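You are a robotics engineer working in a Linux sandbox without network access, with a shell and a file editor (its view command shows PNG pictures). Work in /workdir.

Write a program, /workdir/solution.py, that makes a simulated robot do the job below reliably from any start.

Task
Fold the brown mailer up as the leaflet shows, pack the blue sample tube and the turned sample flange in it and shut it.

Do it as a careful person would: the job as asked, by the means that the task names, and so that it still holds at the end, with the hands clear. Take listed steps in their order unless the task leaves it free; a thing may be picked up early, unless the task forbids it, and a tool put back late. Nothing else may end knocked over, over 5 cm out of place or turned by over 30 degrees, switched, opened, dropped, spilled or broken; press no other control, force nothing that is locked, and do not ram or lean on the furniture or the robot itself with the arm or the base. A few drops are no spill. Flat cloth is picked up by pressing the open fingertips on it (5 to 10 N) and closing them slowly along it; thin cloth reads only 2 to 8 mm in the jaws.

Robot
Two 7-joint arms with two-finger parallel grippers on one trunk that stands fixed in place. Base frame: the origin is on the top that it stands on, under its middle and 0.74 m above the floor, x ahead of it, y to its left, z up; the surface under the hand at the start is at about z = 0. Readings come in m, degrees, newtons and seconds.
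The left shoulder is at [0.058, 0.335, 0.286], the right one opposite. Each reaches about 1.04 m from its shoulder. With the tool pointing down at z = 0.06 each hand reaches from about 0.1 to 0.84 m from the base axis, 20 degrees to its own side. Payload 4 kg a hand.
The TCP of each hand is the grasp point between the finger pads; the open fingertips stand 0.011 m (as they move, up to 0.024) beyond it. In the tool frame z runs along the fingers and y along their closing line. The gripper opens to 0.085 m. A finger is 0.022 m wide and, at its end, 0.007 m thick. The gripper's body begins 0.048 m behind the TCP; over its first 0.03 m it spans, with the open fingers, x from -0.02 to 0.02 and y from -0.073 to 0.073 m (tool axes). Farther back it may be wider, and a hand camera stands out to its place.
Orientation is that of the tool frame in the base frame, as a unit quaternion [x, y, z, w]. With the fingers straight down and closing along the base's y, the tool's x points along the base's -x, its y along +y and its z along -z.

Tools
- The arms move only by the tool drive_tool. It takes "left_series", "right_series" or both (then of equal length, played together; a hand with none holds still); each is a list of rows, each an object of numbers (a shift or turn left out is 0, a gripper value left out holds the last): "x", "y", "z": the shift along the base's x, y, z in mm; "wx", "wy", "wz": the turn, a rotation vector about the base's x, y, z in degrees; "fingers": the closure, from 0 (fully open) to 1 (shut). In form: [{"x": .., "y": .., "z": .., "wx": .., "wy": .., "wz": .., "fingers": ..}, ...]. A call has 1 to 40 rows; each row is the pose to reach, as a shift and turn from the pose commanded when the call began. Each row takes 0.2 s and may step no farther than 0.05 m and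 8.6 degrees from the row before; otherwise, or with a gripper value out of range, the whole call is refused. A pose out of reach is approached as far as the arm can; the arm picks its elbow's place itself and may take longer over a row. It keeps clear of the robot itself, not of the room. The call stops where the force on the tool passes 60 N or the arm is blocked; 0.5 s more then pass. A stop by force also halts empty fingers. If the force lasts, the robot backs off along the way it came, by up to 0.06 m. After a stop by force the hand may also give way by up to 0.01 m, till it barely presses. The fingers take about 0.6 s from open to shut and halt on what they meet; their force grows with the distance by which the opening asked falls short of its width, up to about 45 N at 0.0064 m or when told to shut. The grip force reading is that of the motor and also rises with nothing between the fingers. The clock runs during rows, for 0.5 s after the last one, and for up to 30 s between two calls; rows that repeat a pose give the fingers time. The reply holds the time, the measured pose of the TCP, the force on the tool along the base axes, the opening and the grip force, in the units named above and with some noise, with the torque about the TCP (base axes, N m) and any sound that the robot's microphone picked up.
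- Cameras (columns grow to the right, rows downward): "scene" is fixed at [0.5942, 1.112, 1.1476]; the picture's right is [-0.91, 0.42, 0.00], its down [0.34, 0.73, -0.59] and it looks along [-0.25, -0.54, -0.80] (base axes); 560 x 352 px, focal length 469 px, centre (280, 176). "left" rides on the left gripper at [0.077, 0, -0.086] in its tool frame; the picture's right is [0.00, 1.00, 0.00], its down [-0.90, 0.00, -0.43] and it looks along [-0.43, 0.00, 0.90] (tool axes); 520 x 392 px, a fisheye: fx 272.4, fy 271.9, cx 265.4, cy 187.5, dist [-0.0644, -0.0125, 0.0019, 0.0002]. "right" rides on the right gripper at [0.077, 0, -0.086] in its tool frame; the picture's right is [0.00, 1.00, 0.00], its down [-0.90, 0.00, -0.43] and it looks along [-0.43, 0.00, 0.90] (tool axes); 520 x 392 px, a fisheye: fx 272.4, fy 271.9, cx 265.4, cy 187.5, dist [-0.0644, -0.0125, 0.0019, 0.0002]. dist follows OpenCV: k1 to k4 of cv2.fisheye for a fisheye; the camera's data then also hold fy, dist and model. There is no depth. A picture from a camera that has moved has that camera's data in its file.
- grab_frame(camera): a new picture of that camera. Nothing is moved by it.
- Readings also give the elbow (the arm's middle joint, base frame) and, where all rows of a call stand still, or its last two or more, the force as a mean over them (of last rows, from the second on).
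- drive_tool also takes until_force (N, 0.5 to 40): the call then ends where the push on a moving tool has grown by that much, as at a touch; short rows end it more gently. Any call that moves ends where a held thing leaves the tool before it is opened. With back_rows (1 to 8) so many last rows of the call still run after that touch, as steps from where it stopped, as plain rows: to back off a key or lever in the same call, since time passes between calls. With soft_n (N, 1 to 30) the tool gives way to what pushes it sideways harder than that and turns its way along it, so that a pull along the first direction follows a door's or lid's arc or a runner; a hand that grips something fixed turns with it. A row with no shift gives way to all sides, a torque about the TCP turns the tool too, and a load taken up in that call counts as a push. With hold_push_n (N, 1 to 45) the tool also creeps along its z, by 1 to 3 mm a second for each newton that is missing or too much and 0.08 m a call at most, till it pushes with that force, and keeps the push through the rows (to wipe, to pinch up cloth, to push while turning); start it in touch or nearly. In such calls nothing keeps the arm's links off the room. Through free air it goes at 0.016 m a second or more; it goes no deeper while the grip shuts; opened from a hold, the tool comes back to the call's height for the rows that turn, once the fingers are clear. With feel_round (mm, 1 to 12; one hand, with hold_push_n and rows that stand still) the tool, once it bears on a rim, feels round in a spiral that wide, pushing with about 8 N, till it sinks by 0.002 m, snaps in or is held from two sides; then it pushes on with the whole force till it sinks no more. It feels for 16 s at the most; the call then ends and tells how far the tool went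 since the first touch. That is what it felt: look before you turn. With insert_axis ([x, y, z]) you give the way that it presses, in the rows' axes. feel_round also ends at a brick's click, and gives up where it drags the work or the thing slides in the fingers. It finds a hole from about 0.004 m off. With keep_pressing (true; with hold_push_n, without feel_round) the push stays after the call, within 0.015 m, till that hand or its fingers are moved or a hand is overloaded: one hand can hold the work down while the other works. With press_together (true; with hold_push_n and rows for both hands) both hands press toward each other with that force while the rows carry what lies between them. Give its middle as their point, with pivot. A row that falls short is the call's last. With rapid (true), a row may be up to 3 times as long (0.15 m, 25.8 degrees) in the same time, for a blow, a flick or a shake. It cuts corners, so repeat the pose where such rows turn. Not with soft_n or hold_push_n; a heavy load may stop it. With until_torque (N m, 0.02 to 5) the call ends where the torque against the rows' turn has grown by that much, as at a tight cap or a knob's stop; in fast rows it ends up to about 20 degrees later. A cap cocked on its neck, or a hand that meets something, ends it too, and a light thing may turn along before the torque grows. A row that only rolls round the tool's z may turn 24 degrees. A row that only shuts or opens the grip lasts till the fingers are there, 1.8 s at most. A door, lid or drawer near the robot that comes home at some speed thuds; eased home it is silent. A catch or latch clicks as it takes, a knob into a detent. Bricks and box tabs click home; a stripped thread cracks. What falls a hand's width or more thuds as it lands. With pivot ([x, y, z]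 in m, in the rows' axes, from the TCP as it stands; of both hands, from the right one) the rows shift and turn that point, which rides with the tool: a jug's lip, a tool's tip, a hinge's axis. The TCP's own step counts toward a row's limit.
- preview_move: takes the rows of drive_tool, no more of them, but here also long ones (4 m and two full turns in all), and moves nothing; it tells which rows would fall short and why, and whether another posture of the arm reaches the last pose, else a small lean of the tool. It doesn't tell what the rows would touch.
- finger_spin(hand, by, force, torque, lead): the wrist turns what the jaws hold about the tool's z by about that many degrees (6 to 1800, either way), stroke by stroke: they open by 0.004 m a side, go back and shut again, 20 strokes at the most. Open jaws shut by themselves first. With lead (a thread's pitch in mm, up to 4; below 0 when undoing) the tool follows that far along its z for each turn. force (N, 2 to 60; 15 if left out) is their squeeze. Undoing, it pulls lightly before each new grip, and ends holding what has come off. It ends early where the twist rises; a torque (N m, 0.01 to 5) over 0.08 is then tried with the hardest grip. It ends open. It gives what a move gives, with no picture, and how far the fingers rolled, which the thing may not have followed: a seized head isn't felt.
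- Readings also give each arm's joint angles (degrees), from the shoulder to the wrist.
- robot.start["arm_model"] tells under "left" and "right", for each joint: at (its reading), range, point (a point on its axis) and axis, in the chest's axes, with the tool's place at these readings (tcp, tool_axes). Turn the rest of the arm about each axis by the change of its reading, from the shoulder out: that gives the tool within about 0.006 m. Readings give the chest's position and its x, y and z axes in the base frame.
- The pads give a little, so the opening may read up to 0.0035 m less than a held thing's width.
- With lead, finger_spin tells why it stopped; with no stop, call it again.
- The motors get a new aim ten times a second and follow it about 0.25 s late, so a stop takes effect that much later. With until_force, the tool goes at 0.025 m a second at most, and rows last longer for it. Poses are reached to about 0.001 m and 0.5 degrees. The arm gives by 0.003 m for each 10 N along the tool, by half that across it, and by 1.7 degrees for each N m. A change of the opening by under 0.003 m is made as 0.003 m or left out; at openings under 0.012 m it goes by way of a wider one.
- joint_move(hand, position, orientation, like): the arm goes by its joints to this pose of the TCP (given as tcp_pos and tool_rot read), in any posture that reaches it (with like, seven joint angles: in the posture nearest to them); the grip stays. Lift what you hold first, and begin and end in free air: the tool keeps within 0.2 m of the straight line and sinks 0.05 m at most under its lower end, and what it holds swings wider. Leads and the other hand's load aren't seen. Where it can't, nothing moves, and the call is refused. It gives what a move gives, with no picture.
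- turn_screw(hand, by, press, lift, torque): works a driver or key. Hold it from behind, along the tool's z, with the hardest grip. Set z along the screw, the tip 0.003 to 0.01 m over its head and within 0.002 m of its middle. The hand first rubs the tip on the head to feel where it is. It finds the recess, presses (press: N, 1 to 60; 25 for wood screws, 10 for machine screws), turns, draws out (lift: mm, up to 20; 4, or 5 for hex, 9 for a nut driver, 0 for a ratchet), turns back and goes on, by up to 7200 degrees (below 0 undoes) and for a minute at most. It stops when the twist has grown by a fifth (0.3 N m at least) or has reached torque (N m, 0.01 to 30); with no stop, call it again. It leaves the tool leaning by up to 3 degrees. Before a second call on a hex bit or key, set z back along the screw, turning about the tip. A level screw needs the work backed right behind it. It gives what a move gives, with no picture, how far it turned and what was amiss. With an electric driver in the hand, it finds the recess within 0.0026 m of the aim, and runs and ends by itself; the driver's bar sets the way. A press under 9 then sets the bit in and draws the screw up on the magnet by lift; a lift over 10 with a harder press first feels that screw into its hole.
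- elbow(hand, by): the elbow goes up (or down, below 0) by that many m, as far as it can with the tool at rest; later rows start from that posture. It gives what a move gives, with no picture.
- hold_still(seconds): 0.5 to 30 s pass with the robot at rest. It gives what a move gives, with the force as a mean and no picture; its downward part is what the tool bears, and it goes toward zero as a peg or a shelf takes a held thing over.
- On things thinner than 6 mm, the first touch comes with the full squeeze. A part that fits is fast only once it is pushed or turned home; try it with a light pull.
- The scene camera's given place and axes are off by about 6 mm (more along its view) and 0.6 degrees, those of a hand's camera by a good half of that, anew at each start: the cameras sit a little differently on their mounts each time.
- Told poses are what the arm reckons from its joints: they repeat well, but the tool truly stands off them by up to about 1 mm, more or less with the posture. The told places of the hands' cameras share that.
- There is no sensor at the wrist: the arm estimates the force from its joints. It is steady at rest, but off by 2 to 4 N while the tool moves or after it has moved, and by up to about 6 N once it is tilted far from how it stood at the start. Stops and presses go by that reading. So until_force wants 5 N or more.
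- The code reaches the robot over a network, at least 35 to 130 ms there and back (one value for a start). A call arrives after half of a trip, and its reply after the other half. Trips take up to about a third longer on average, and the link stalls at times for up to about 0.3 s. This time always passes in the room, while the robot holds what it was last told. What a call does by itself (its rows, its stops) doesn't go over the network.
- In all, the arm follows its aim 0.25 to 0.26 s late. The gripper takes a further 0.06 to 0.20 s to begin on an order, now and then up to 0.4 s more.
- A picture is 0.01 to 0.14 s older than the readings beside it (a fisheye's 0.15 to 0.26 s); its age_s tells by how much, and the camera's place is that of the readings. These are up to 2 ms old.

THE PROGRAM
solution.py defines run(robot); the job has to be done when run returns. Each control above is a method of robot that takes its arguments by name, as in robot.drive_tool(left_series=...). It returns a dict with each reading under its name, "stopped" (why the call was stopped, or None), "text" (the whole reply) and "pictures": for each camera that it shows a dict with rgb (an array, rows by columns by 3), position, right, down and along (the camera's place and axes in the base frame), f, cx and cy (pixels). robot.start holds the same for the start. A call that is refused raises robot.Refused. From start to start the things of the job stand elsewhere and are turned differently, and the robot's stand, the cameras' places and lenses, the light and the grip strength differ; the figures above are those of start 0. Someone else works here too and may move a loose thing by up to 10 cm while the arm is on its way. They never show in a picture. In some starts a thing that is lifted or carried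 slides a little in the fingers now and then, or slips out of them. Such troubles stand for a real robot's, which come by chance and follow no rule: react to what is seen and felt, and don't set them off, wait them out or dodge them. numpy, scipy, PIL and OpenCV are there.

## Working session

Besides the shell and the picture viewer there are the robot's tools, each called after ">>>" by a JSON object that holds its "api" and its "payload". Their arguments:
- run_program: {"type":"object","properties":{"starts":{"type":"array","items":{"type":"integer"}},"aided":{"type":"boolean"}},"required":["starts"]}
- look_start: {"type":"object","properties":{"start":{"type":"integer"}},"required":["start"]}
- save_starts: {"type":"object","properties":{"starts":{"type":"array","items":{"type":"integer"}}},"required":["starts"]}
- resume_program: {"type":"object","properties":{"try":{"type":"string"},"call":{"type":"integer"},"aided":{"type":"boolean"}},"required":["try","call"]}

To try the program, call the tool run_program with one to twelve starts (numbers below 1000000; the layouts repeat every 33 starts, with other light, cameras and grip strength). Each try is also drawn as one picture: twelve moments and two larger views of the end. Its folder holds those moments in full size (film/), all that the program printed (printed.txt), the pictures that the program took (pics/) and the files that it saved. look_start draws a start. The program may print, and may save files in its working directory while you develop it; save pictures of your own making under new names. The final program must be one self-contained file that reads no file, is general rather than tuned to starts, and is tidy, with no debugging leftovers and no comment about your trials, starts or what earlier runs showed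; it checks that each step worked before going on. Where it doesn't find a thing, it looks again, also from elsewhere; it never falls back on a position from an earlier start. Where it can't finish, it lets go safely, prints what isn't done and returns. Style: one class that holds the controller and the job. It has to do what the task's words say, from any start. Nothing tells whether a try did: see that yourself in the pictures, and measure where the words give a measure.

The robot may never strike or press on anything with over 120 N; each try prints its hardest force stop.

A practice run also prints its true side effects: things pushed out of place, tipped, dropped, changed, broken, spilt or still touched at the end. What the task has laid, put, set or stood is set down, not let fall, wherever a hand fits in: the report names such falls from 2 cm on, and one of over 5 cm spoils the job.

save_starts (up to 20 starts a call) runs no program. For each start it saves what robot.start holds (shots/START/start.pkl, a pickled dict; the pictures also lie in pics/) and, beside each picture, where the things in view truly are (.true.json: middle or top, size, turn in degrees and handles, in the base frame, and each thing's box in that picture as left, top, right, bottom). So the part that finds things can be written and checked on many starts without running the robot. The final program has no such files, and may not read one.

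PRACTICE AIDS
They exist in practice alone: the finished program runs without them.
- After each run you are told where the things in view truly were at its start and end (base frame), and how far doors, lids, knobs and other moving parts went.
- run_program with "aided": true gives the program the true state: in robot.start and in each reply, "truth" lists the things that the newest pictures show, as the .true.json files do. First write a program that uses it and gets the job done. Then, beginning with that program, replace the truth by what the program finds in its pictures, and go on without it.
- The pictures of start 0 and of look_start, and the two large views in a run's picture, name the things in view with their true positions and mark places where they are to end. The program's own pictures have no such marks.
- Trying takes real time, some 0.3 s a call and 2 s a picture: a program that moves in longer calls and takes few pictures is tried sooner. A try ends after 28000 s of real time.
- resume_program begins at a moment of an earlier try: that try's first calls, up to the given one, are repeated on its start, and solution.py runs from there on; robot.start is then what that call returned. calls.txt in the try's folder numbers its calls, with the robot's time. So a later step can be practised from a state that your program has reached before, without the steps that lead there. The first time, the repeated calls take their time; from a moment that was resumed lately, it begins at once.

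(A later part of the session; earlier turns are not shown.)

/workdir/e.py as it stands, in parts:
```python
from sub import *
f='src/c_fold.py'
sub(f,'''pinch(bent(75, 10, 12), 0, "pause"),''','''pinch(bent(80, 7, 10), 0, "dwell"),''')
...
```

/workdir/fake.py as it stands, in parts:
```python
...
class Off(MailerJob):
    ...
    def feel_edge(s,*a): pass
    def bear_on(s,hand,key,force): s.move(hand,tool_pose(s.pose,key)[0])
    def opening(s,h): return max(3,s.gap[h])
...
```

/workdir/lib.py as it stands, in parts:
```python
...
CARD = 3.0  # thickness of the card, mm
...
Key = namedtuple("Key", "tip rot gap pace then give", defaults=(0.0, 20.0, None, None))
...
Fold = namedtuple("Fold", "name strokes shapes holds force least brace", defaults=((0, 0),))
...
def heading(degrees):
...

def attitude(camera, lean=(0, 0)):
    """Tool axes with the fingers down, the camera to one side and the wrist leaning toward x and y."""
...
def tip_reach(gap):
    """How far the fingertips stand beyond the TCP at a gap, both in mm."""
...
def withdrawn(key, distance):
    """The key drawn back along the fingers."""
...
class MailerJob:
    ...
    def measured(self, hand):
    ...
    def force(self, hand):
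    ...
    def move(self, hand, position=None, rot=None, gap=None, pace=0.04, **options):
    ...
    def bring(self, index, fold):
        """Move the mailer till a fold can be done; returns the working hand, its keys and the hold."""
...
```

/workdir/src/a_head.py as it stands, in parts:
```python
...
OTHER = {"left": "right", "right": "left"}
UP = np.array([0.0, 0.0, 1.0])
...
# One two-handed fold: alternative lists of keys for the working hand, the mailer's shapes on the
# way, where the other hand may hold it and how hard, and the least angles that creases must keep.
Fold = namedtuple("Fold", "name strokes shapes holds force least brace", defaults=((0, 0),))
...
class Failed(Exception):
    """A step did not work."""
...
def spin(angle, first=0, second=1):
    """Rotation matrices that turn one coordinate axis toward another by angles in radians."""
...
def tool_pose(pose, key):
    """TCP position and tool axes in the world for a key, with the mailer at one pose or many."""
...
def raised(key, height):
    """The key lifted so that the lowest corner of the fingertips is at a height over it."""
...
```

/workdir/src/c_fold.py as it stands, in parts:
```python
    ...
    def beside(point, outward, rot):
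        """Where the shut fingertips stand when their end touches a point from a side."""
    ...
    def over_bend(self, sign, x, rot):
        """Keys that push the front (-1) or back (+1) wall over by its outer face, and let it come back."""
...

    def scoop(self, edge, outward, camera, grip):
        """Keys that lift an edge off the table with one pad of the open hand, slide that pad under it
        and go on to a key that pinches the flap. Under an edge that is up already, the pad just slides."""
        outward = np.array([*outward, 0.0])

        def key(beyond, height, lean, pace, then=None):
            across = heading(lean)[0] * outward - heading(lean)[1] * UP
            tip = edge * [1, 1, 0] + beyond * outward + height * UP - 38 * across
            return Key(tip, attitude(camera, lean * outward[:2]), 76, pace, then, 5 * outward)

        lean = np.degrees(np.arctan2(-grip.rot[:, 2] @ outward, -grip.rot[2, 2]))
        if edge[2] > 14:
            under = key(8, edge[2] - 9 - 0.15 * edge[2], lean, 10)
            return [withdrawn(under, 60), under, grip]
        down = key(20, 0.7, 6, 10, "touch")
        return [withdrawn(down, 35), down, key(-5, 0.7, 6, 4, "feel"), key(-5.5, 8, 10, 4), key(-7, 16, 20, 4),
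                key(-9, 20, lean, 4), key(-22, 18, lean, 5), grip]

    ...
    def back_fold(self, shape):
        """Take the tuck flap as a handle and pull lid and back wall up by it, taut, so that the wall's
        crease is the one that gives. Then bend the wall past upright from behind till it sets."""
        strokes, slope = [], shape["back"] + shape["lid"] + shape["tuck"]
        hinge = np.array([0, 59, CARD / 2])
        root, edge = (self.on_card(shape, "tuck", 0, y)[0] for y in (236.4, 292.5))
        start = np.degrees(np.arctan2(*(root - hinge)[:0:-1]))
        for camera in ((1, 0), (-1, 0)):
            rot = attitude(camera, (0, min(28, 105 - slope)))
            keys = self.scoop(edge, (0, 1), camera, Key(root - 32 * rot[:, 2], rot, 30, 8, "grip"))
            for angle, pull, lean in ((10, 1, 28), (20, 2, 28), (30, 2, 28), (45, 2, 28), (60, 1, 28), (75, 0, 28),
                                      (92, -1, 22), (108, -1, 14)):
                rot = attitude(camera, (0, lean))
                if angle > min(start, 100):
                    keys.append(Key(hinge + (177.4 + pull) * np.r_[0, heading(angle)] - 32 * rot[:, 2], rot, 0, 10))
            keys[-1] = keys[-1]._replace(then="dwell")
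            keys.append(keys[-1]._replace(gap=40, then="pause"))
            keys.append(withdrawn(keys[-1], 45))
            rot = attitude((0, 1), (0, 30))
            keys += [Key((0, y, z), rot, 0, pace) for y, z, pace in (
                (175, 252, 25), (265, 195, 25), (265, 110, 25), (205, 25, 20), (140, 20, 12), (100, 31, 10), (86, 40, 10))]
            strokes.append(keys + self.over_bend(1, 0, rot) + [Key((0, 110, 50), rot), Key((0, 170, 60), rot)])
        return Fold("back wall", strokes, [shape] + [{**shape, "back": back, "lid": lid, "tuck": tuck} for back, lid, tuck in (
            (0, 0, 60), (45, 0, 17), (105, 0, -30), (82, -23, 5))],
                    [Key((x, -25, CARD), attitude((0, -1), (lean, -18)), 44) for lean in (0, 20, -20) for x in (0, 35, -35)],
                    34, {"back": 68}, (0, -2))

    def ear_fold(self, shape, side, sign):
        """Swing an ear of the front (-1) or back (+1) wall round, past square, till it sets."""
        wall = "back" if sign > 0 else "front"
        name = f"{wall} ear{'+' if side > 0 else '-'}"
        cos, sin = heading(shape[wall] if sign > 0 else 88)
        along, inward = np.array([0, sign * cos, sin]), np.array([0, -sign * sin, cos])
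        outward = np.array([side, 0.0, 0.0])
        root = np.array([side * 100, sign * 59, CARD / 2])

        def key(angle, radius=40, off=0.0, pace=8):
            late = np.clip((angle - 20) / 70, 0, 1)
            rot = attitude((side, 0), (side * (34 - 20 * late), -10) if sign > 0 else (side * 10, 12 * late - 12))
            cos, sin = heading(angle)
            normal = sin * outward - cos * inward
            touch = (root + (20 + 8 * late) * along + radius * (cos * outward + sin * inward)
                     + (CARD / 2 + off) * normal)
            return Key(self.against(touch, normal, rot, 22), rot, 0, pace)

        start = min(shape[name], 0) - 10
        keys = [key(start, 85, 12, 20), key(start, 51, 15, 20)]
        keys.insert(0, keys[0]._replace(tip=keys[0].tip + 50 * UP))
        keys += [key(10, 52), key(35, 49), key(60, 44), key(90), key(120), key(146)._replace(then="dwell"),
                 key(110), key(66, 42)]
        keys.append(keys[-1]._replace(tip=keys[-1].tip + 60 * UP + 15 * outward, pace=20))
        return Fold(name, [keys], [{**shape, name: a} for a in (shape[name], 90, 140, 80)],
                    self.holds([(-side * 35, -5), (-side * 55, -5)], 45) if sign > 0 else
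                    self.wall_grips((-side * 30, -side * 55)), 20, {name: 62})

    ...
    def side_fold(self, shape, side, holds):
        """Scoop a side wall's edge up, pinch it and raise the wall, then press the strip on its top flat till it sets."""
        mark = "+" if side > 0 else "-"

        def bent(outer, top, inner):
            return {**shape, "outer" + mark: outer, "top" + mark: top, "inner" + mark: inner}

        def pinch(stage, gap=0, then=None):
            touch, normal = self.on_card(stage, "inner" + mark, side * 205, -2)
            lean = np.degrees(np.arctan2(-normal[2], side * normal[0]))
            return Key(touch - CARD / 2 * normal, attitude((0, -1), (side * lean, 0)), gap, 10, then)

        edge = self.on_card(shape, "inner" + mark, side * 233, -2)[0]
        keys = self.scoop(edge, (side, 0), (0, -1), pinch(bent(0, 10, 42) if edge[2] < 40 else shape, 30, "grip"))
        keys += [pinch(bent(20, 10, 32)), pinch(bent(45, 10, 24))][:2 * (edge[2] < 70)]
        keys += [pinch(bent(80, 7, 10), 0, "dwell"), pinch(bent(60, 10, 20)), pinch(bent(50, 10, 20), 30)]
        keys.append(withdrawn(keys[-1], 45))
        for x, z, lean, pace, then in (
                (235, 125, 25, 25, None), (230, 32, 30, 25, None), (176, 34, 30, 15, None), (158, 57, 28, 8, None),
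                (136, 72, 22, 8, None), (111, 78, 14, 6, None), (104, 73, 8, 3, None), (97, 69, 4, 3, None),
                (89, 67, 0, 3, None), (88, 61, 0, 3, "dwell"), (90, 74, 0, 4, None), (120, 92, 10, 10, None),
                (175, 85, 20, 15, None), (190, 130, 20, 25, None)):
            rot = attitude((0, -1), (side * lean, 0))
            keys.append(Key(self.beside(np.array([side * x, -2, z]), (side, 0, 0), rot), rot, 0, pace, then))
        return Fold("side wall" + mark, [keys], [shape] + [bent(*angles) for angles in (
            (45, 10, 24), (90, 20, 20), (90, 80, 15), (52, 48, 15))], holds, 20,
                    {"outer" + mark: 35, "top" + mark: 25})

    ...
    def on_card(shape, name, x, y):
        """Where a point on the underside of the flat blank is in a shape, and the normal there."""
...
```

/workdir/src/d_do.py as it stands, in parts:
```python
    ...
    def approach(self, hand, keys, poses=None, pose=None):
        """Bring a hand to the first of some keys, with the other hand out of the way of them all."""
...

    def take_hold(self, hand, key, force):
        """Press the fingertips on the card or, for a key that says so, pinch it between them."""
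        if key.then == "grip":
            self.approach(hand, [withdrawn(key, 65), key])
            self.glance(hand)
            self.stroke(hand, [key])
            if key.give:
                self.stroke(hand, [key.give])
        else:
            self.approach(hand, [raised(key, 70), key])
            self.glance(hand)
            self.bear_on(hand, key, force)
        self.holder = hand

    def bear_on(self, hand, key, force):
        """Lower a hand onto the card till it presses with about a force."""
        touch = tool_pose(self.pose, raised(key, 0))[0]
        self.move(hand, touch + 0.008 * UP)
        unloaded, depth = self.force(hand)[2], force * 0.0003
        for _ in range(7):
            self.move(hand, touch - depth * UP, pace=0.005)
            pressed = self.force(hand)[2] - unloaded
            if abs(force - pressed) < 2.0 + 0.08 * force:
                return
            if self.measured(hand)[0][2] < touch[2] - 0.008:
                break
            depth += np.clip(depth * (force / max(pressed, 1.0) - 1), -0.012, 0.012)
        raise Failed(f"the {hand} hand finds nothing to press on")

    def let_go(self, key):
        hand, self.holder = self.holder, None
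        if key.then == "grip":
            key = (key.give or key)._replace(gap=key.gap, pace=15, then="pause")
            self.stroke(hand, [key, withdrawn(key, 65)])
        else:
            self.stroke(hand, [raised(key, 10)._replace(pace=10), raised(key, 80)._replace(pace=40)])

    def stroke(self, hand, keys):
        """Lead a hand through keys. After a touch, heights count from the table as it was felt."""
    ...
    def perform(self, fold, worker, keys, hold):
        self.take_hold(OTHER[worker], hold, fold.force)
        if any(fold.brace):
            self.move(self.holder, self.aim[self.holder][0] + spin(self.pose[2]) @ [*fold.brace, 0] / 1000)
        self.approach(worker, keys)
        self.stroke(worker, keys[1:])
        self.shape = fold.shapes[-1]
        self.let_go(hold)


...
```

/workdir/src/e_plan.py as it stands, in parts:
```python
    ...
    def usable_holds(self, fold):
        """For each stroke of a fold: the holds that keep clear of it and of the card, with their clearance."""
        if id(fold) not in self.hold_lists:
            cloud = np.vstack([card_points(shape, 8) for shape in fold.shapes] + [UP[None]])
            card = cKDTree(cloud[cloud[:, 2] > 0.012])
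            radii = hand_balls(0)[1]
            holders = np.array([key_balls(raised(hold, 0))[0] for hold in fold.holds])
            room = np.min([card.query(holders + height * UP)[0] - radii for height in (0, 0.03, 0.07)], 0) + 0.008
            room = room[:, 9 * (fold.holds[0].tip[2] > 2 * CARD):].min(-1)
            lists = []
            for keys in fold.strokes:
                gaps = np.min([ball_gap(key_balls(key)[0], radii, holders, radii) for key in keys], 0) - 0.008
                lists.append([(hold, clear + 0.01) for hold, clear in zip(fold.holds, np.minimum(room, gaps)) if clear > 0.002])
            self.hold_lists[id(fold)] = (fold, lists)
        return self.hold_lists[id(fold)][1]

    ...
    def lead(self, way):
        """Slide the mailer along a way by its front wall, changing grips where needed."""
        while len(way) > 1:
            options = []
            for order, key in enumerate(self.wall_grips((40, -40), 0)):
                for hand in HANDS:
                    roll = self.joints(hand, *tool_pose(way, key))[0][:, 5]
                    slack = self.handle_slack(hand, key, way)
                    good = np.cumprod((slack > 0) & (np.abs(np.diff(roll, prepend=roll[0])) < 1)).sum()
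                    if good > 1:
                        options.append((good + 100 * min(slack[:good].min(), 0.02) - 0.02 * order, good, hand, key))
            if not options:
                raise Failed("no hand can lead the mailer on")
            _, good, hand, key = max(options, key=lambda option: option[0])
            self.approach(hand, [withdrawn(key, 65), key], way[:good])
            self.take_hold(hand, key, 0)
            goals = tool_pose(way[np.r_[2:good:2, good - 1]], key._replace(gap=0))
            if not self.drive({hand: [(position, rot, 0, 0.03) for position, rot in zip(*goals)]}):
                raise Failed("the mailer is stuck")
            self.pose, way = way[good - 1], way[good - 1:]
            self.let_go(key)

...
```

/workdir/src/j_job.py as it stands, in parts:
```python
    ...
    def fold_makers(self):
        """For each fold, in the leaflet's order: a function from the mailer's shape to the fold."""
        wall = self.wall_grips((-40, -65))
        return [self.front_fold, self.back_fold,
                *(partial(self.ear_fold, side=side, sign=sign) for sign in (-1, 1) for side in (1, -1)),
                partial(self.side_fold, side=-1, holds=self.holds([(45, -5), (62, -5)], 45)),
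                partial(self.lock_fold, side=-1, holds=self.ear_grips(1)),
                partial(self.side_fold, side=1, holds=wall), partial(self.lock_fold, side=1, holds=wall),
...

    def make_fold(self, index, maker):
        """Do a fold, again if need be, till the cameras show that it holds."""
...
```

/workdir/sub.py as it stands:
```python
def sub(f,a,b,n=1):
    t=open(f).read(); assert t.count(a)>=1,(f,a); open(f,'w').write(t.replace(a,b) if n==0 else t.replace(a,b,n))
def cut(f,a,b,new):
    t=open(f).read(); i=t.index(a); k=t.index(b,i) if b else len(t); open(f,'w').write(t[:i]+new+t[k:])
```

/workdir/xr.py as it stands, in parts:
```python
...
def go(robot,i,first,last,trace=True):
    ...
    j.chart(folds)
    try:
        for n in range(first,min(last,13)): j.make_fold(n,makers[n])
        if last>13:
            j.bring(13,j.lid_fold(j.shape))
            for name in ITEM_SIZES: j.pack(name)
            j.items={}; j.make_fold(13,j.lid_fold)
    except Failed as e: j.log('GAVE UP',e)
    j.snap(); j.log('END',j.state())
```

```bash
cd /workdir; export OMP_NUM_THREADS=1; python - <<'E'
from sub import *
cut('src/c_fold.py','    def scoop(self, edge','    def ear_fold(','''    def rub(self, outward, camera, give, way):
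        """Keys that set the shut fingertips down outside an edge and then lead their inner side along
        a way of (point, lean, pace)."""
        outward = np.array([*outward, 0.0])
        rots = [attitude(camera, lean * outward[:2]) for _, lean, _ in way]
        keys = [Key(self.beside(np.array(point, float), outward, rot), rot, 0, pace)
                for (point, _, pace), rot in zip(way, rots)]
        down = keys[0]._replace(tip=keys[0].tip + 20 * outward, pace=10, then="touch")
        return [withdrawn(down, 30), down, keys[0]._replace(then="feel", give=give * outward)] + keys[1:]

    def raise_flap(self, x, crease, edge, camera, angle):
        """Keys that get a fingertip under a flap that reaches from one y to another and stands at an angle."""
        sign, length = np.sign(edge), abs(edge - crease)
        if angle > 20:
            rot = attitude(camera, (0, 15 * sign))
            return [Key((x, edge + sign * y, z), rot, 0, 10) for y, z in ((35, 70), (22, 8), (-20, 12))]
        return self.rub((0, sign), camera, 10, [
            ((x, crease + sign * (length * heading(angle)[0] - press), length * heading(angle)[1]), lean, 4) for
            angle, lean, press in ((0, 0, 10), (10, 0, 10), (20, 0, 10), (30, 4, 9), (40, 10, 8), (48, 15, 6))])

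    def front_fold(self, shape):
        """Rub the front wall's edge up with a fingertip, then bend the wall past upright till it sets."""
        strokes = []
        for camera in ((0, -1), (1, 0), (-1, 0), (0, 1)):
            for x in (30, -30):
                keys = self.raise_flap(x, -59, -121.5, camera, shape["front"])
                rot = keys[-1].rot
                strokes.append(keys + self.over_bend(-1, x, rot) + [Key((x, -100, 50), rot), Key((x, -110, 90), rot)])
        return Fold("front wall", strokes, [shape] + [{**shape, "front": a} for a in (50, 90, 120, 145)]
                    + [{**shape, "front": 88, "front ear+": -20, "front ear-": -20}],
                    self.holds([(0, 15), (-25, 15), (25, 15), (0, 35)], 44), 40, {"front": 68}, (0, -6))

    def handle_fold(self, shape):
        """Lift the tuck flap a little, as a handle for the back wall, while the other hand holds the lid down."""
        strokes = []
        for camera in ((0, 1), (1, 0), (-1, 0), (0, -1)):
            keys = self.raise_flap(0, 236.4, 292.5, camera, shape["tuck"])
            rot = keys[-1].rot
            touch = self.on_card({"tuck": 64}, "tuck", 0, 280)[0]
            keys.append(Key(self.beside(touch, (0, 1, 0), rot), rot, 0, 4, "dwell"))
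            strokes.append(keys + [Key((0, 305, 36), rot, 0, 10), Key((0, 315, 70), rot)])
        holds = [hold._replace(tip=np.add(hold.tip, (0, 176, 0))) for hold in self.holds([(0, -10), (0, 10)], 44)]
        return Fold("handle", strokes, [shape] + [{**shape, "tuck": angle} for angle in (64, 32)], holds, 40,
                    {"tuck": 16}, (0, 6))

    def back_fold(self, shape):
        """Pinch the tuck flap and pull lid and back wall up by it, taut, so that the wall's crease is
        the one that gives. Then bend the wall past upright from behind till it sets."""
        strokes, slope = [], shape["back"] + shape["lid"] + shape["tuck"]
        hinge = np.array([0, 59, CARD / 2])
        root = self.on_card(shape, "tuck", 0, 236.4)[0]
        start = np.degrees(np.arctan2(*(root - hinge)[:0:-1]))
        for camera in (1, -1):
            rot = attitude((camera, 0), (0, np.clip(90 - slope, -10, 28)))
            grip = Key(root - 32 * rot[:, 2], rot, 30, 8, "grip")
            wide = grip._replace(tip=grip.tip - camera * np.clip(50 - slope, 0, 24) / 2 * rot[:, 1], gap=76, then=None)
            keys = [withdrawn(wide, 50), wide, grip]
            for angle, pull, lean in ((10, 1, 28), (20, 2, 28), (30, 2, 28), (45, 2, 28), (60, 1, 28), (75, 0, 28),
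                                      (92, -1, 22), (108, -1, 14)):
                rot = attitude((camera, 0), (0, lean))
                if angle > min(start, 100):
                    keys.append(Key(hinge + (177.4 + pull) * np.r_[0, heading(angle)] - 32 * rot[:, 2], rot, 0, 10))
            keys[-1] = keys[-1]._replace(then="dwell")
            keys.append(keys[-1]._replace(gap=40, then="pause"))
            keys.append(withdrawn(keys[-1], 45))
            rot = attitude((0, 1), (0, 30))
            keys += [Key((0, y, z), rot, 0, pace) for y, z, pace in (
                (175, 252, 25), (265, 195, 25), (265, 110, 25), (205, 25, 20), (140, 20, 12), (100, 31, 10), (86, 40, 10))]
            strokes.append(keys + self.over_bend(1, 0, rot) + [Key((0, 110, 50), rot), Key((0, 170, 60), rot)])
        return Fold("back wall", strokes, [shape] + [{**shape, "back": back, "lid": lid, "tuck": tuck} for back, lid, tuck in (
            (0, 0, 60), (45, 0, 17), (105, 0, -30), (82, -23, 5))],
                    [Key((x, -25, CARD), attitude((0, -1), (lean, -18)), 44) for lean in (0, 20, -20) for x in (0, 35, -35)],
                    28, {"back": 68})

''')
cut('src/c_fold.py','        edge = self.on_card(shape, "inner" + mark, side * 233, -2)[0]','        keys.append(withdrawn(keys[-1], 45))\n        for x, z, lean','''        height = self.on_card(shape, "inner" + mark, side * 233, -2)[0][2]
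        keys = self.rub((side, 0), (0, -1), 5, [((side * x, -2, z), lean, pace) for x, z, lean, pace in (
            (230, 0, 0, 4), (229, 12, 0, 5), (224, 30, 4, 6), (213, 46, 10, 6), (203, 52, 10, 6), (225, 75, 20, 15))])
        grip = pinch(bent(0, 10, 42) if height < 45 else shape, 58, "grip")
        keys = keys * (height < 18) + ([grip._replace(tip=grip.tip + [side * 32, 0, rise], pace=20, then=None)
                                        for rise in (45, 0)] if height < 45 else [withdrawn(grip, 50)])
        keys += [grip] + [pinch(bent(20, 10, 32)), pinch(bent(45, 10, 24))] * (height < 70)
        keys += [pinch(bent(80, 7, 10), 0, "dwell"), pinch(bent(60, 10, 20)), pinch(bent(50, 10, 20), 30)]
''')
sub('src/c_fold.py','"""Scoop a side wall\'s edge up, pinch it and raise the wall,','"""Rub a side wall\'s edge up, pinch it and raise the wall,')
sub('src/c_fold.py','keys * (height < 18)','keys * int(height < 18)')
sub('src/c_fold.py','] * (height < 70)','] * int(height < 70)')
sub('src/j_job.py','[self.front_fold, self.back_fold,','[self.front_fold, self.handle_fold, self.back_fold,')
sub('xr.py','min(last,13)','min(last,14)'); sub('xr.py','last>13','last>14'); sub('xr.py','j.bring(13,','j.bring(14,'); sub('xr.py','j.make_fold(13,','j.make_fold(14,')
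E
cat > x.py <<'E'
def run(robot): go(robot,2,1,5)
E
python build.py dev.py xr.py x.py; python t9.py 0 | head -4
```

```text
front wall cells>3mm 641 >15 348 >25 117 free 8889 here finite 596 min 171 moved finite 8898
handle cells>3mm 463 >15 261 >25 152 free 5189 here finite 367 min 171 moved finite 5127
back wall cells>3mm 222 >15 142 >25 0 free 5006 here finite 211 min 143 moved finite 4940
front ear+ cells>3mm 383 >15 248 >25 167 free 6064 here finite 346 min 136 moved finite 6059
```

>>> {"api": "resume_program", "payload": {"try": "054_start2", "call": 118, "aided": true}}

```text
start 2: the program ran to its end; ended at 454 s after 104 calls; force stops 6, the hardest at 66 N; side effects: none; picture: runs/056_start2/film.png
truly, at the start (base frame, m): brown mailer middle [0.199, 0.087, 0.002], turned 173.0 degrees; blue sample tube middle [0.227, 0.312, 0.01], turned 176.0 degrees; brown mailer inside top [0.198, 0.083, 0.003], turned 173.0 degrees; turned sample flange middle [0.067, -0.211, 0.009], turned -105.0 degrees; brown mailer left wall top middle [0.368, 0.068, 0.002], turned to 0.0 degrees (shut 90.0, open 0.0); brown mailer left inner wall middle [0.402, 0.064, 0.002], turned to 0.0 degrees (shut 90.0, open 0.0); brown mailer left outer wall middle [0.333, 0.072, 0.002], turned to -0.0 degrees (shut 90.0, open 0.0); leaflet middle [0.585, 0.046, 0.133], turned -90.0 degrees; brown mailer left back ear middle [0.314, -0.016, 0.002], turned to 0.0 degrees (shut 90.0, open 0.0); brown mailer left front ear middle [0.334, 0.162, 0.002], turned to -0.0 degrees (shut 90.0, open 0.0); brown mailer left lid wing middle [0.293, -0.105, 0.002], turned to 0.0 degrees (shut 90.0, open 0.0); tape measure middle [0.54, 0.61, 0.033], turned -120.0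 degrees; brown mailer back wall middle [0.188, -0.003, 0.002], turned to -0.0 degrees (shut 90.0, open 0.0); brown mailer front wall middle [0.209, 0.177, 0.002], turned to 0.0 degrees (shut 90.0, open 0.0); brown mailer lid middle [0.178, -0.091, 0.002], turned to -0.0 degrees (shut 90.0, open 0.0); brown mailer tuck flap middle [0.168, -0.176, 0.002], turned to -0.0 degrees (shut 90.0, open 0.0)
truly, at the end (base frame, m): brown mailer middle [0.415, -0.316, 0.002], turned 160.0 degrees; blue sample tube middle [0.227, 0.312, 0.01], turned 176.0 degrees; brown mailer inside top [0.414, -0.32, 0.003], turned 160.0 degrees; turned sample flange middle [0.026, -0.592, 0.009], turned -160.0 degrees; brown mailer lid middle [0.354, -0.484, 0.002], turned to 0.0 degrees (shut 90.0, open 0.0); brown mailer left lid wing middle [0.462, -0.524, 0.002], turned to 0.5 degrees (shut 90.0, open 0.0); brown mailer tuck flap middle [0.325, -0.565, 0.002], turned to 0.1 degrees (shut 90.0, open 0.0); brown mailer back wall middle [0.385, -0.401, 0.002], turned to -0.0 degrees (shut 90.0, open 0.0); brown mailer left back ear middle [0.504, -0.443, 0.002], turned to 0.3 degrees (shut 90.0, open 0.0); brown mailer right lid wing middle [0.246, -0.446, 0.002], turned to 0.7 degrees (shut 90.0, open 0.0); brown mailer right back ear middle [0.266, -0.357, 0.002], turned to 0.4 degrees (shut 90.0, open 0.0); brown mailer left outer wall middle [0.542, -0.362, 0.002], turned to 0.0 degrees (shut 90.0, open 0.0); brown mailer left wall top middle [0.575, -0.374, 0.002], turned to -0.0 degrees (shut 90.0, open 0.0); brown mailer front wall middle [0.436, -0.258, 0.033], turned to 86.2 degrees (shut 90.0, open 0.0); brown mailer left inner wall middle [0.607, -0.385, 0.002], turned to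 0.1 degrees (shut 90.0, open 0.0); brown mailer left front ear middle [0.556, -0.296, 0.031], turned to -12.7 degrees (shut 90.0, open 0.0)
truly, parts that move: brown mailer left wall top turns from 90 (shut) to 0 (open) degrees: 0 at the start, 0 to 0 on the way, -0 at the end; brown mailer left inner wall turns from 90 (shut) to 0 (open) degrees: 0 at the start, 0 to 0.1 on the way, 0.1 at the end; brown mailer left outer wall turns from 90 (shut) to 0 (open) degrees: -0 at the start, -0 to 0.1 on the way, 0 at the end; brown mailer left back ear turns from 90 (shut) to 0 (open) degrees: 0 at the start, 0 to 0.3 on the way, 0.3 at the end; brown mailer left front ear turns from 90 (shut) to 0 (open) degrees: -0 at the start, -12.8 to -0 on the way, -12.7 at the end; brown mailer left lid wing turns from 90 (shut) to 0 (open) degrees: 0 at the start, 0 to 0.5 on the way, 0.5 at the end; brown mailer back wall turns from 90 (shut) to 0 (open) degrees: -0 at the start, -0.1 to -0 on the way, -0 at the end; brown mailer front wall turns from 90 (shut) to 0 (open) degrees: 0 at the start, 0 to 88.2 on the way, 86.2 at the end
```

```bash
cd /workdir; cat runs/056_start2/steps.txt | cut -c1-150
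```

```text
1 t263 lead [ 0.411 -0.299  2.793]
15 t309   at 1,1,0 f=86 fe-=-13 fe+=-13
15 t309 HANDLE right [ 0.41  -0.299  2.793] slack 0.027 k 0,314,30 hold 0,166,3 -45,77,46 -22,40,-89
25 t327    !! stopped in row 3 (left hand): the arm was blocked; the commanded pose is now the measured one
26 t328    !! stopped in row 1 (left hand): the held thing left the tool; the commanded pose is now the measured one
27 t332    !! stopped in row 11 (left hand): the arm was blocked; the commanded pose is now the measured one
28 t335    !! stopped in row 14 (left hand): the force on the tool passed its limit at 63 N (the readings are from after the stop); the commanded pose
29 t338    !! stopped in row 15 (left hand): the force on the tool passed its limit at 65 N (the readings are from after the stop); the commanded pose
29 t338 TROUBLE the left hand finds nothing to press on stopped in row 15 (left hand): the force on the tool passed its limit at 65 N (the readings ar
39 t351   at -11,14,0 
39 t351 HANDLE right [ 0.415 -0.316  2.793] slack 0.009 k 0,314,30 hold 0,166,3 45,-77,-46 -22,40,-89
47 t367    !! stopped in row 2 (left hand): the arm was blocked; the commanded pose is now the measured one
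48 t368    !! stopped in row 2 (left hand): the held thing left the tool; the commanded pose is now the measured one
49 t372    !! stopped in row 10 (left hand): the arm was blocked; the commanded pose is now the measured one
50 t375    !! stopped in row 14 (left hand): the force on the tool passed its limit at 66 N (the readings are from after the stop); the commanded pose
51 t378    !! stopped in row 14 (left hand): the force on the tool passed its limit at 64 N (the readings are from after the stop); the commanded pose
51 t378 TROUBLE the left hand finds nothing to press on stopped in row 14 (left hand): the force on the tool passed its limit at 64 N (the readings ar
62 t391   at -11,15,0 
62 t391 lead [ 0.411 -0.299  2.793]
79 t418   at 1,0,0 
79 t418 HANDLE right [ 0.41  -0.298  2.793] slack 0.028 k 0,314,30 hold 0,166,3 -45,77,46 -22,40,-89
87 t430    !! stopped in row 2 (left hand): the arm was blocked; the commanded pose is now the measured one
88 t431    !! stopped in row 1 (left hand): the held thing left the tool; the commanded pose is now the measured one
89 t435    !! stopped in row 11 (left hand): the arm was blocked; the commanded pose is now the measured one
90 t438    !! stopped in row 14 (left hand): the force on the tool passed its limit at 63 N (the readings are from after the stop); the commanded pose
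91 t442    !! stopped in row 15 (left hand): the force on the tool passed its limit at 64 N (the readings are from after the stop); the commanded pose
91 t442 TROUBLE the left hand finds nothing to press on stopped in row 15 (left hand): the force on the tool passed its limit at 64 N (the readings ar
101 t454   at -11,15,0 
101 t454 GAVE UP the handle does not stay folded
102 t454 END [0.415 -0.316 0.002 160.0 t0] f=86 fe-=-13 fe+=-13 o-=0 t-=-0 i-=0 o+=-0 t+=0 i+=-0
```

```bash
cd /workdir; sed -n '/^23 /,/^30 /p' runs/056_start2/log.txt | cut -c1-190; cat > /tmp/a.py <<'E'
import sys; sys.path.insert(0,'/workdir')
from lib import *
for g in (0,3,10,20,30,44,60,85): print(g,round(float(tip_reach(g)),1))
E
python /tmp/a.py; grep -h -B1 -A0 "F-\?[0-9]*,-\?[0-9]*,[2-9][0-9] " runs/051_start{20,25,17}/log.txt | grep "tip" | awk '{print $1,$3,$4,$5,$6}' | uniq | head -20
```

```text
23 drive_tool t323.5 [('left_series', 3)] stop=None
    l tip -2,168,7 z-23,41,-88 F5,-5,19 op45.6 ff4 q69,71,8,41,-20,41,23
    [0.411 -0.301 0.002 160.0 t0] f=86 fe-=-13 fe+=-13 o-=0 t-=-0 i-=0 o+=0 t+=0 i+=0
24 drive_tool t325.1 [('left_series', 3)] stop=None
    l tip -1,168,7 z-23,42,-87 F9,-9,31 op45.9 ff9 q69,71,7,42,-20,40,24
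    [0.412 -0.303 0.002 160.0 t0] f=86 fe-=-13 fe+=-13 o-=0 t-=-0 i-=0 o+=0 t+=0 i+=0
25 drive_tool t326.9 [('left_series', 3)] stop=stopped in row 3 (left hand): the arm was blocked; the commanded pose is now the measured one
    l tip -1,167,8 z-24,43,-87 F2,0,1 op43.2 ff0 q69,71,6,42,-20,39,24
    [0.413 -0.306 0.002 160.0 t0] f=86 fe-=-13 fe+=-13 o-=0 t-=-0 i-=0 o+=0 t+=0 i+=0
26 drive_tool t328.0 [('left_series', 12)] stop=stopped in row 1 (left hand): the held thing left the tool; the commanded pose is now the measured one
    l tip -1,167,8 z-24,43,-87 F1,1,0 op43.2 ff0 q69,71,6,42,-20,39,24
    [0.413 -0.307 0.002 160.0 t0] f=86 fe-=-13 fe+=-13 o-=0 t-=-0 i-=0 o+=-0 t+=0 i+=0
27 drive_tool t331.8 [('left_series', 11)] stop=stopped in row 11 (left hand): the arm was blocked; the commanded pose is now the measured one
    l tip -3,166,9 z-25,47,-84 F2,-1,4 op42.5 ff1 q67,70,3,46,-20,34,27
    [0.413 -0.309 0.002 160.0 t0] f=86 fe-=-13 fe+=-13 o-=0 t-=-0 i-=0 o+=-0 t+=0 i+=0
28 drive_tool t335.0 [('left_series', 15)] stop=stopped in row 14 (left hand): the force on the tool passed its limit at 63 N (the readings are from after the stop); the commanded pose is no
    l tip -4,165,9 z-27,51,-81 F2,0,3 op42.5 ff1 q66,70,0,50,-20,28,30
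    [0.414 -0.314 0.002 160.0 t0] f=86 fe-=-13 fe+=-13 o-=0 t-=-0 i-=0 o+=-0 t+=0 i+=0
29 drive_tool t338.4 [('left_series', 17)] stop=stopped in row 15 (left hand): the force on the tool passed its limit at 65 N (the readings are from after the stop); the commanded pose is no
    l tip -4,167,9 z-30,56,-78 F1,2,4 op41.5 ff3 q64,69,-5,54,-20,21,33
    [0.415 -0.317 0.002 160.0 t0] f=86 fe-=-13 fe+=-13 o-=0 t-=-0 i-=0 o+=-0 t+=0 i+=0
30 drive_tool t340.8 [('left_series', 8)] stop=None
0 24.2
3 24.3
10 24.5
20 24.3
30 23.7
44 22.1
60 19.1
85 11.2
```

```bash
cd /workdir; export OMP_NUM_THREADS=1; python - <<'E'
from sub import *
cut('src/d_do.py','    def bear_on(','    def let_go(','''    def bear_on(self, hand, key, force, brace=(0, 0)):
        """Lower a hand onto the card till it presses with about a force, and with some more sideways."""
        touch = tool_pose(self.pose, raised(key, 0))[0]
        self.move(hand, touch + 0.008 * UP)
        wanted = self.force(hand) + spin(self.pose[2]) @ [-brace[0], -brace[1], force]
        shift, depth, pressed = np.zeros(3), force * 0.00025, 0.0
        for _ in range(5):
            if not self.move(hand, touch + shift - depth * UP, pace=0.005) or self.measured(hand)[0][2] < touch[2] - 0.008:
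                raise Failed(f"the {hand} hand finds nothing to press on")
            missing = wanted - self.force(hand)
            pressed = force - missing[2]
            deeper = np.clip(depth * force / max(pressed, 1.0), depth / 2, min(depth + 0.008, 0.02)) - depth
            if abs(deeper) < 0.001 + 0.08 * depth and np.linalg.norm(missing[:2]) < 3:
                break
            shift, depth = shift - 0.0005 * missing * [1, 1, 0], depth + deeper
        if pressed < 0.5 * force:
            raise Failed(f"the {hand} hand does not press")

''')
sub('src/d_do.py','def take_hold(self, hand, key, force):','def take_hold(self, hand, key, *force):')
sub('src/d_do.py','self.bear_on(hand, key, force)\n        self.holder','self.bear_on(hand, key, *force)\n        self.holder')
cut('src/d_do.py','        self.take_hold(OTHER[worker], hold, fold.force)','        self.approach(worker, keys)','        self.take_hold(OTHER[worker], hold, fold.force, fold.brace)\n')
sub('src/e_plan.py','self.take_hold(hand, key, 0)','self.take_hold(hand, key)')
sub('src/c_fold.py','44), 40, {"front": 68}, (0, -6))','44), 36, {"front": 68}, (0, -8))')
sub('src/c_fold.py','''holds, 40,
                    {"tuck": 16}, (0, 6))''','''holds, 36,
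                    {"tuck": 16}, (0, 8))''')
sub('src/c_fold.py','''holds, 20,
                    {"outer" + mark: 35, "top" + mark: 25})''','''holds, 26,
                    {"outer" + mark: 35, "top" + mark: 25}, (4 * side, 0))''')
sub('src/e_plan.py','''.min(-1)
            lists = []''','''.min(-1)
            room = np.minimum(room, [0.02 - 0.022 * np.hypot(*hold.rot[:2, 2]) for hold in fold.holds])  # upright is firmest
            lists = []''')
sub('fake.py','def bear_on(s,hand,key,force):','def bear_on(s,hand,key,*force):')
sub('src/a_head.py','where the other hand may hold it and how hard, and the least angles that creases must keep.','where the other hand may hold it and how hard, the least angles that creases must keep,\n# and the force with which the hold pushes sideways against the stroke.')
E
grep -n "bear_on" sim.py; python build.py dev.py xr.py x.py; python t9.py 0 | head -4
```

```text
front wall cells>3mm 641 >15 348 >25 0 free 8889 here finite 596 min 210 moved finite 8898
handle cells>3mm 463 >15 261 >25 0 free 5189 here finite 367 min 208 moved finite 5127
back wall cells>3mm 222 >15 142 >25 0 free 5006 here finite 211 min 174 moved finite 4940
front ear+ cells>3mm 383 >15 248 >25 4 free 6064 here finite 346 min 167 moved finite 6059
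```

>>> {"api": "resume_program", "payload": {"try": "054_start2", "call": 118, "aided": true}}

```text
start 2: the program ran to its end; ended at 622 s after 197 calls; force stops 0; side effects: none; picture: runs/057_start2/film.png
truly, at the start (base frame, m): brown mailer middle [0.199, 0.087, 0.002], turned 173.0 degrees; blue sample tube middle [0.227, 0.312, 0.01], turned 176.0 degrees; brown mailer inside top [0.198, 0.083, 0.003], turned 173.0 degrees; turned sample flange middle [0.067, -0.211, 0.009], turned -105.0 degrees; brown mailer left wall top middle [0.368, 0.068, 0.002], turned to 0.0 degrees (shut 90.0, open 0.0); brown mailer left inner wall middle [0.402, 0.064, 0.002], turned to 0.0 degrees (shut 90.0, open 0.0); brown mailer left outer wall middle [0.333, 0.072, 0.002], turned to -0.0 degrees (shut 90.0, open 0.0); leaflet middle [0.585, 0.046, 0.133], turned -90.0 degrees; brown mailer left back ear middle [0.314, -0.016, 0.002], turned to 0.0 degrees (shut 90.0, open 0.0); brown mailer left front ear middle [0.334, 0.162, 0.002], turned to -0.0 degrees (shut 90.0, open 0.0); brown mailer left lid wing middle [0.293, -0.105, 0.002], turned to 0.0 degrees (shut 90.0, open 0.0); tape measure middle [0.54, 0.61, 0.033], turned -120.0 degrees; brown mailer back wall middle [0.188, -0.003, 0.002], turned to -0.0 degrees (shut 90.0, open 0.0); brown mailer front wall middle [0.209, 0.177, 0.002], turned to 0.0 degrees (shut 90.0, open 0.0); brown mailer lid middle [0.178, -0.091, 0.002], turned to -0.0 degrees (shut 90.0, open 0.0); brown mailer tuck flap middle [0.168, -0.176, 0.002], turned to -0.0 degrees (shut 90.0, open 0.0)
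truly, at the end (base frame, m): brown mailer middle [0.382, -0.329, 0.002], turned 90.0 degrees; blue sample tube middle [0.227, 0.312, 0.01], turned 176.0 degrees; brown mailer inside top [0.378, -0.329, 0.003], turned 90.0 degrees; turned sample flange middle [0.026, -0.592, 0.009], turned -160.0 degrees; brown mailer left front ear middle [0.416, -0.432, 0.033], turned to 84.8 degrees (shut 90.0, open 0.0); brown mailer front wall middle [0.442, -0.33, 0.033], turned to 86.9 degrees (shut 90.0, open 0.0); brown mailer left lid wing middle [0.264, -0.445, 0.104], turned to 0.3 degrees (shut 90.0, open 0.0); brown mailer left outer wall middle [0.382, -0.464, 0.002], turned to 0.1 degrees (shut 90.0, open 0.0); brown mailer left wall top middle [0.382, -0.499, 0.002], turned to -0.0 degrees (shut 90.0, open 0.0); brown mailer left back ear middle [0.306, -0.455, 0.028], turned to -16.9 degrees (shut 90.0, open 0.0); brown mailer left inner wall middle [0.382, -0.534, 0.002], turned to 0.1 degrees (shut 90.0, open 0.0); brown mailer lid middle [0.265, -0.329, 0.104], turned to -25.8 degrees (shut 90.0, open 0.0); brown mailer back wall middle [0.313, -0.329, 0.032], turned to 72.7 degrees (shut 90.0, open 0.0); brown mailer right lid wing middle [0.264, -0.214, 0.104], turned to 0.3 degrees (shut 90.0, open 0.0); brown mailer tuck flap middle [0.206, -0.329, 0.166], turned to -0.3 degrees (shut 90.0, open 0.0); brown mailer right front ear middle [0.416, -0.227, 0.033], turned to 84.5 degrees (shut 90.0, open 0.0)
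truly, parts that move: brown mailer left wall top turns from 90 (shut) to 0 (open) degrees: 0 at the start, 0 to 0 on the way, -0 at the end; brown mailer left inner wall turns from 90 (shut) to 0 (open) degrees: 0 at the start, 0 to 0.1 on the way, 0.1 at the end; brown mailer left outer wall turns from 90 (shut) to 0 (open) degrees: -0 at the start, -0 to 1.6 on the way, 0.1 at the end; brown mailer left back ear turns from 90 (shut) to 0 (open) degrees: 0 at the start, -39.5 to 0.4 on the way, -16.9 at the end; brown mailer left front ear turns from 90 (shut) to 0 (open) degrees: -0 at the start, -12.8 to 144.9 on the way, 84.8 at the end; brown mailer left lid wing turns from 90 (shut) to 0 (open) degrees: 0 at the start, 0 to 0.4 on the way, 0.3 at the end; brown mailer back wall turns from 90 (shut) to 0 (open) degrees: -0 at the start, -0.1 to 149.7 on the way, 72.7 at the end; brown mailer front wall turns from 90 (shut) to 0 (open) degrees: 0 at the start, 0 to 88.1 on the way, 86.9 at the end
```

```bash
cd /workdir; cat runs/057_start2/steps.txt | cut -c1-150
```

```text
1 t263 lead [ 0.411 -0.299  2.793]
15 t310   at 1,1,0 f=86 fe-=-13 fe+=-13
15 t310 HANDLE right [ 0.41  -0.299  2.793] slack 0.020 k 0,314,30 hold 0,166,3 45,-77,-46 -22,40,-89
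29 t336       k1[0,314,-2] 0,313,0 op0 F 1,-1,6 H18 [0.410 -0.304 0.002 160.0 t0] f=86 fe-=-13 fe+=-13 o-=0 t-=-0 i-=0 o+=-0 t+=0 i+=0
30 t338       k2[0,293,-1] -1,305,0 op0 F 0,19,1 H19 [0.414 -0.301 o+=0
31 t339       k3[0,293,9] -1,304,9 op0 F -1,18,0 H19 [0.415 tuck=10
32 t340       k4[0,290,18] -1,301,19 op0 F 0,18,1 H19 tuck=20
33 t341       k5[0,287,27] -1,297,28 op0 F 0,14,4 H19 tuck=31
34 t342       k6[0,282,33] -1,290,36 op0 F 0,13,5 H19 tuck=41
35 t343       k7[0,279,38] -2,285,40 op0 F -1,9,5 H19 tuck=49
36 t344       k8[0,267,36] -1,280,44 op0 F 5,18,19 H19 tuck=56 o+=-0
38 t353       k9[0,305,35] 0,305,34 op0 F -2,-1,1 H18 [0.414 -0.303 tuck=30 o+=0
39 t354       k10[0,315,69] 1,314,69 op0 F -1,-1,0 H18 
40 t355    !! stopped in row 4 (left hand): the held thing left the tool; the commanded pose is now the measured one
48 t364   at -3,0,-1 tuck=30
48 t364 lead [ 0.411 -0.329  2.793]
64 t393   at 1,1,0 
64 t393 BACK WALL right [ 0.41  -0.329  2.793] slack 0.022 k 0,284,68 hold 0,-25,3 0,-95,-31 0,31,-95
76 t413       k1[0,261,24] 0,260,24 op76 F 0,0,0 H21 [0.410 -0.330 f=85
77 t414       k2[0,252,28] 0,254,29 op30 F -1,2,-1 H21 -0.329 lid=2 tuck=41 t+=-0
78 t416       k3[0,252,28] 0,247,29 op3 F -1,-4,-1 H20 -0.330 lid=4 tuck=56
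79 t418       k4[0,250,61] 1,243,60 op3 F -2,-7,-4 H20 b=9 lid=6 tuck=46
80 t419       k5[0,243,91] 0,236,89 op3 F -1,-8,-3 H22 0.006 t4] b=12 lid=7 tuck=38 o-=1 o+=1
81 t420       k6[0,229,119] 1,226,118 op3 F -2,-2,-4 H24 -0.329 0.009 t8] b=15 lid=8 tuck=31 o+=2
82 t422       k7[0,201,157] 1,200,157 op3 F 0,0,-4 H25 0.011 t9] b=27 lid=9 tuck=17 o-=2
83 t424       k8[0,163,184] 0,164,185 op3 F -1,2,-2 H24 -0.330 0.009 t7] b=45
84 t425       k9[0,120,201] 0,120,201 op3 F -2,0,-3 H23 0.007 t5] b=63 lid=8 tuck=-14
85 t427       k10[0,65,207] 0,65,208 op3 F -2,3,-4 H22 0.006 t4] b=83 lid=6 tuck=-24 o-=1 o+=1
86 t429       k11[0,12,200] 0,13,201 op3 F -4,5,-2 H22 b=100 lid=4 tuck=-32
88 t438       k12[0,12,200] 0,12,201 op40 F -1,0,0 H21 0.002 t0] b=95 lid=5 tuck=-3
89 t439       k13[0,23,244] 1,23,245 op40 F 0,0,0 H21 b=49
90 t442       k14[0,175,252] 0,175,252 op0 F -1,-1,-1 H20 
91 t443       k15[0,265,195] 0,266,195 op0 F -1,-2,1 H20 
92 t445       k16[0,265,110] 1,265,110 op0 F -1,0,0 H20 
93 t446       k17[0,205,25] 1,205,25 op0 F -1,0,0 H20 
94 t448       k18[0,140,20] 0,140,20 op0 F -1,0,0 H20 b=58
95 t450       k19[0,100,31] 1,100,31 op0 F 1,1,0 H20 b=72
96 t451       k20[0,86,40] 0,85,41 op0 F 0,2,0 H20 b=77 lid=2
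97 t452       k21[0,70,44] 1,71,44 op0 F -1,4,1 H20 b=89
98 t453       k22[0,50,40] 0,51,41 op0 F -1,4,0 H20 b=114
99 t454       k23[0,36,31] 0,40,35 op0 F 2,9,9 H20 b=128 lid=-17 o-=0 o+=0
100 t455       k24[0,24,14] 0,29,25 op0 F 5,13,26 H20 -0.329 b=145 lid=-45 be-=-19 be+=-19
102 t464       k25[0,54,42] 1,54,42 op0 F 0,1,-1 H21 b=110 lid=-26
103 t465       k26[0,110,50] 0,110,50 op0 F -1,0,-1 H21 b=88
104 t466       k27[0,170,60] 1,170,60 op0 F 0,-1,0 H21 b=83
105 t468    !! stopped in row 5 (left hand): the held thing left the tool; the commanded pose is now the measured one
116 t481   at 0,-1,0 b=82 lid=-26 tuck=-0 be-=-19 be+=-19
116 t481 FRONT EAR+ left [ 0.41  -0.328  2.793] slack 0.025 k 169,-116,70 hold -30,-60,34 -100,0,0 0,3,-100
125 t500       k1[169,-116,20] 169,-116,19 op0 F 1,1,0 H8 [0.411 -0.328 f=88 b=79 i+=-0
126 t500       k2[136,-105,20] 135,-106,21 op0 F 2,0,-2 H6 
127 t502       k3[153,-61,21] 153,-61,22 op0 F -1,-1,0 H8 fe+=11
128 t504       k4[148,-43,24] 147,-43,24 op0 F 0,-1,-1 H7 fe+=33
129 t505       k5[135,-29,27] 135,-30,27 op0 F 1,-1,0 H7 [0.412 fe+=55
130 t507       k6[112,-20,31] 112,-21,31 op0 F 1,0,-1 H7 fe+=88
131 t509       k7[93,-18,31] 93,-18,31 op0 F 1,1,-1 H7 fe+=116
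132 t510       k8[75,-26,31] 75,-27,30 op0 F 1,2,-1 H8 -0.327 fe+=144
134 t519       k9[100,-17,31] 100,-18,31 op0 F -1,-1,-1 H8 [0.411 fe+=107
135 t520       k10[130,-27,28] 131,-28,29 op0 F -1,1,-1 H9 -0.328 fe+=85
136 t522       k11[145,-27,88] 146,-28,88 op0 F -1,0,-1 H10 
146 t536   at -1,0,0 fe+=85
146 t536 lead [ 0.381 -0.328  1.571]
163 t567   at 0,0,0 b=77
163 t567 FRONT EAR- right [ 0.381 -0.328  1.571] slack 0.024 k -169,-116,70 hold 30,-60,34 97,1,-26 -26,3,-97
174 t588       k1[-169,-116,20] -169,-115,20 op0 F 0,0,1 H10 [0.381 -0.330 90.0 b=75
175 t590       k2[-136,-105,20] -137,-106,21 op0 F 1,0,0 H4 
176 t592       k3[-153,-61,21] -153,-61,22 op0 F -1,-2,1 H4 -0.329 b=74 fe-=11
177 t593       k4[-148,-43,24] -148,-43,23 op0 F -1,-2,0 H4 [0.380 89.0 fe-=32
178 t594       k5[-135,-29,27] -135,-29,28 op0 F -1,-2,0 H4 fe-=58
179 t596       k6[-112,-20,31] -113,-20,31 op0 F -1,-1,-1 H4 [0.381 90.0 fe-=91
180 t597       k7[-93,-18,31] -93,-18,31 op0 F -2,-1,0 H5 [0.382 fe-=118 be-=-18 be+=-18
181 t598       k8[-75,-26,31] -75,-25,31 op0 F -2,0,1 H4 fe-=145
183 t607       k9[-100,-17,31] -100,-17,31 op0 F 1,-1,1 H8 -0.330 b=73 fe-=109 be-=-17 be+=-17
184 t608       k10[-130,-27,28] -131,-28,28 op0 F 0,0,-1 H6 fe-=85
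185 t610       k11[-145,-27,88] -145,-27,88 op0 F 0,0,0 H4 [0.381 fe+=84
194 t622   at -1,-1,0 b=73 fe-=85
195 t622 END [0.382 -0.329 0.002 90.0 t0] f=87 b=73 lid=-26 fe-=85 fe+=84 be-=-17 be+=-17 o-=0 t-=-0 i-=0 o+=0 t+=-0 i+=-0
```

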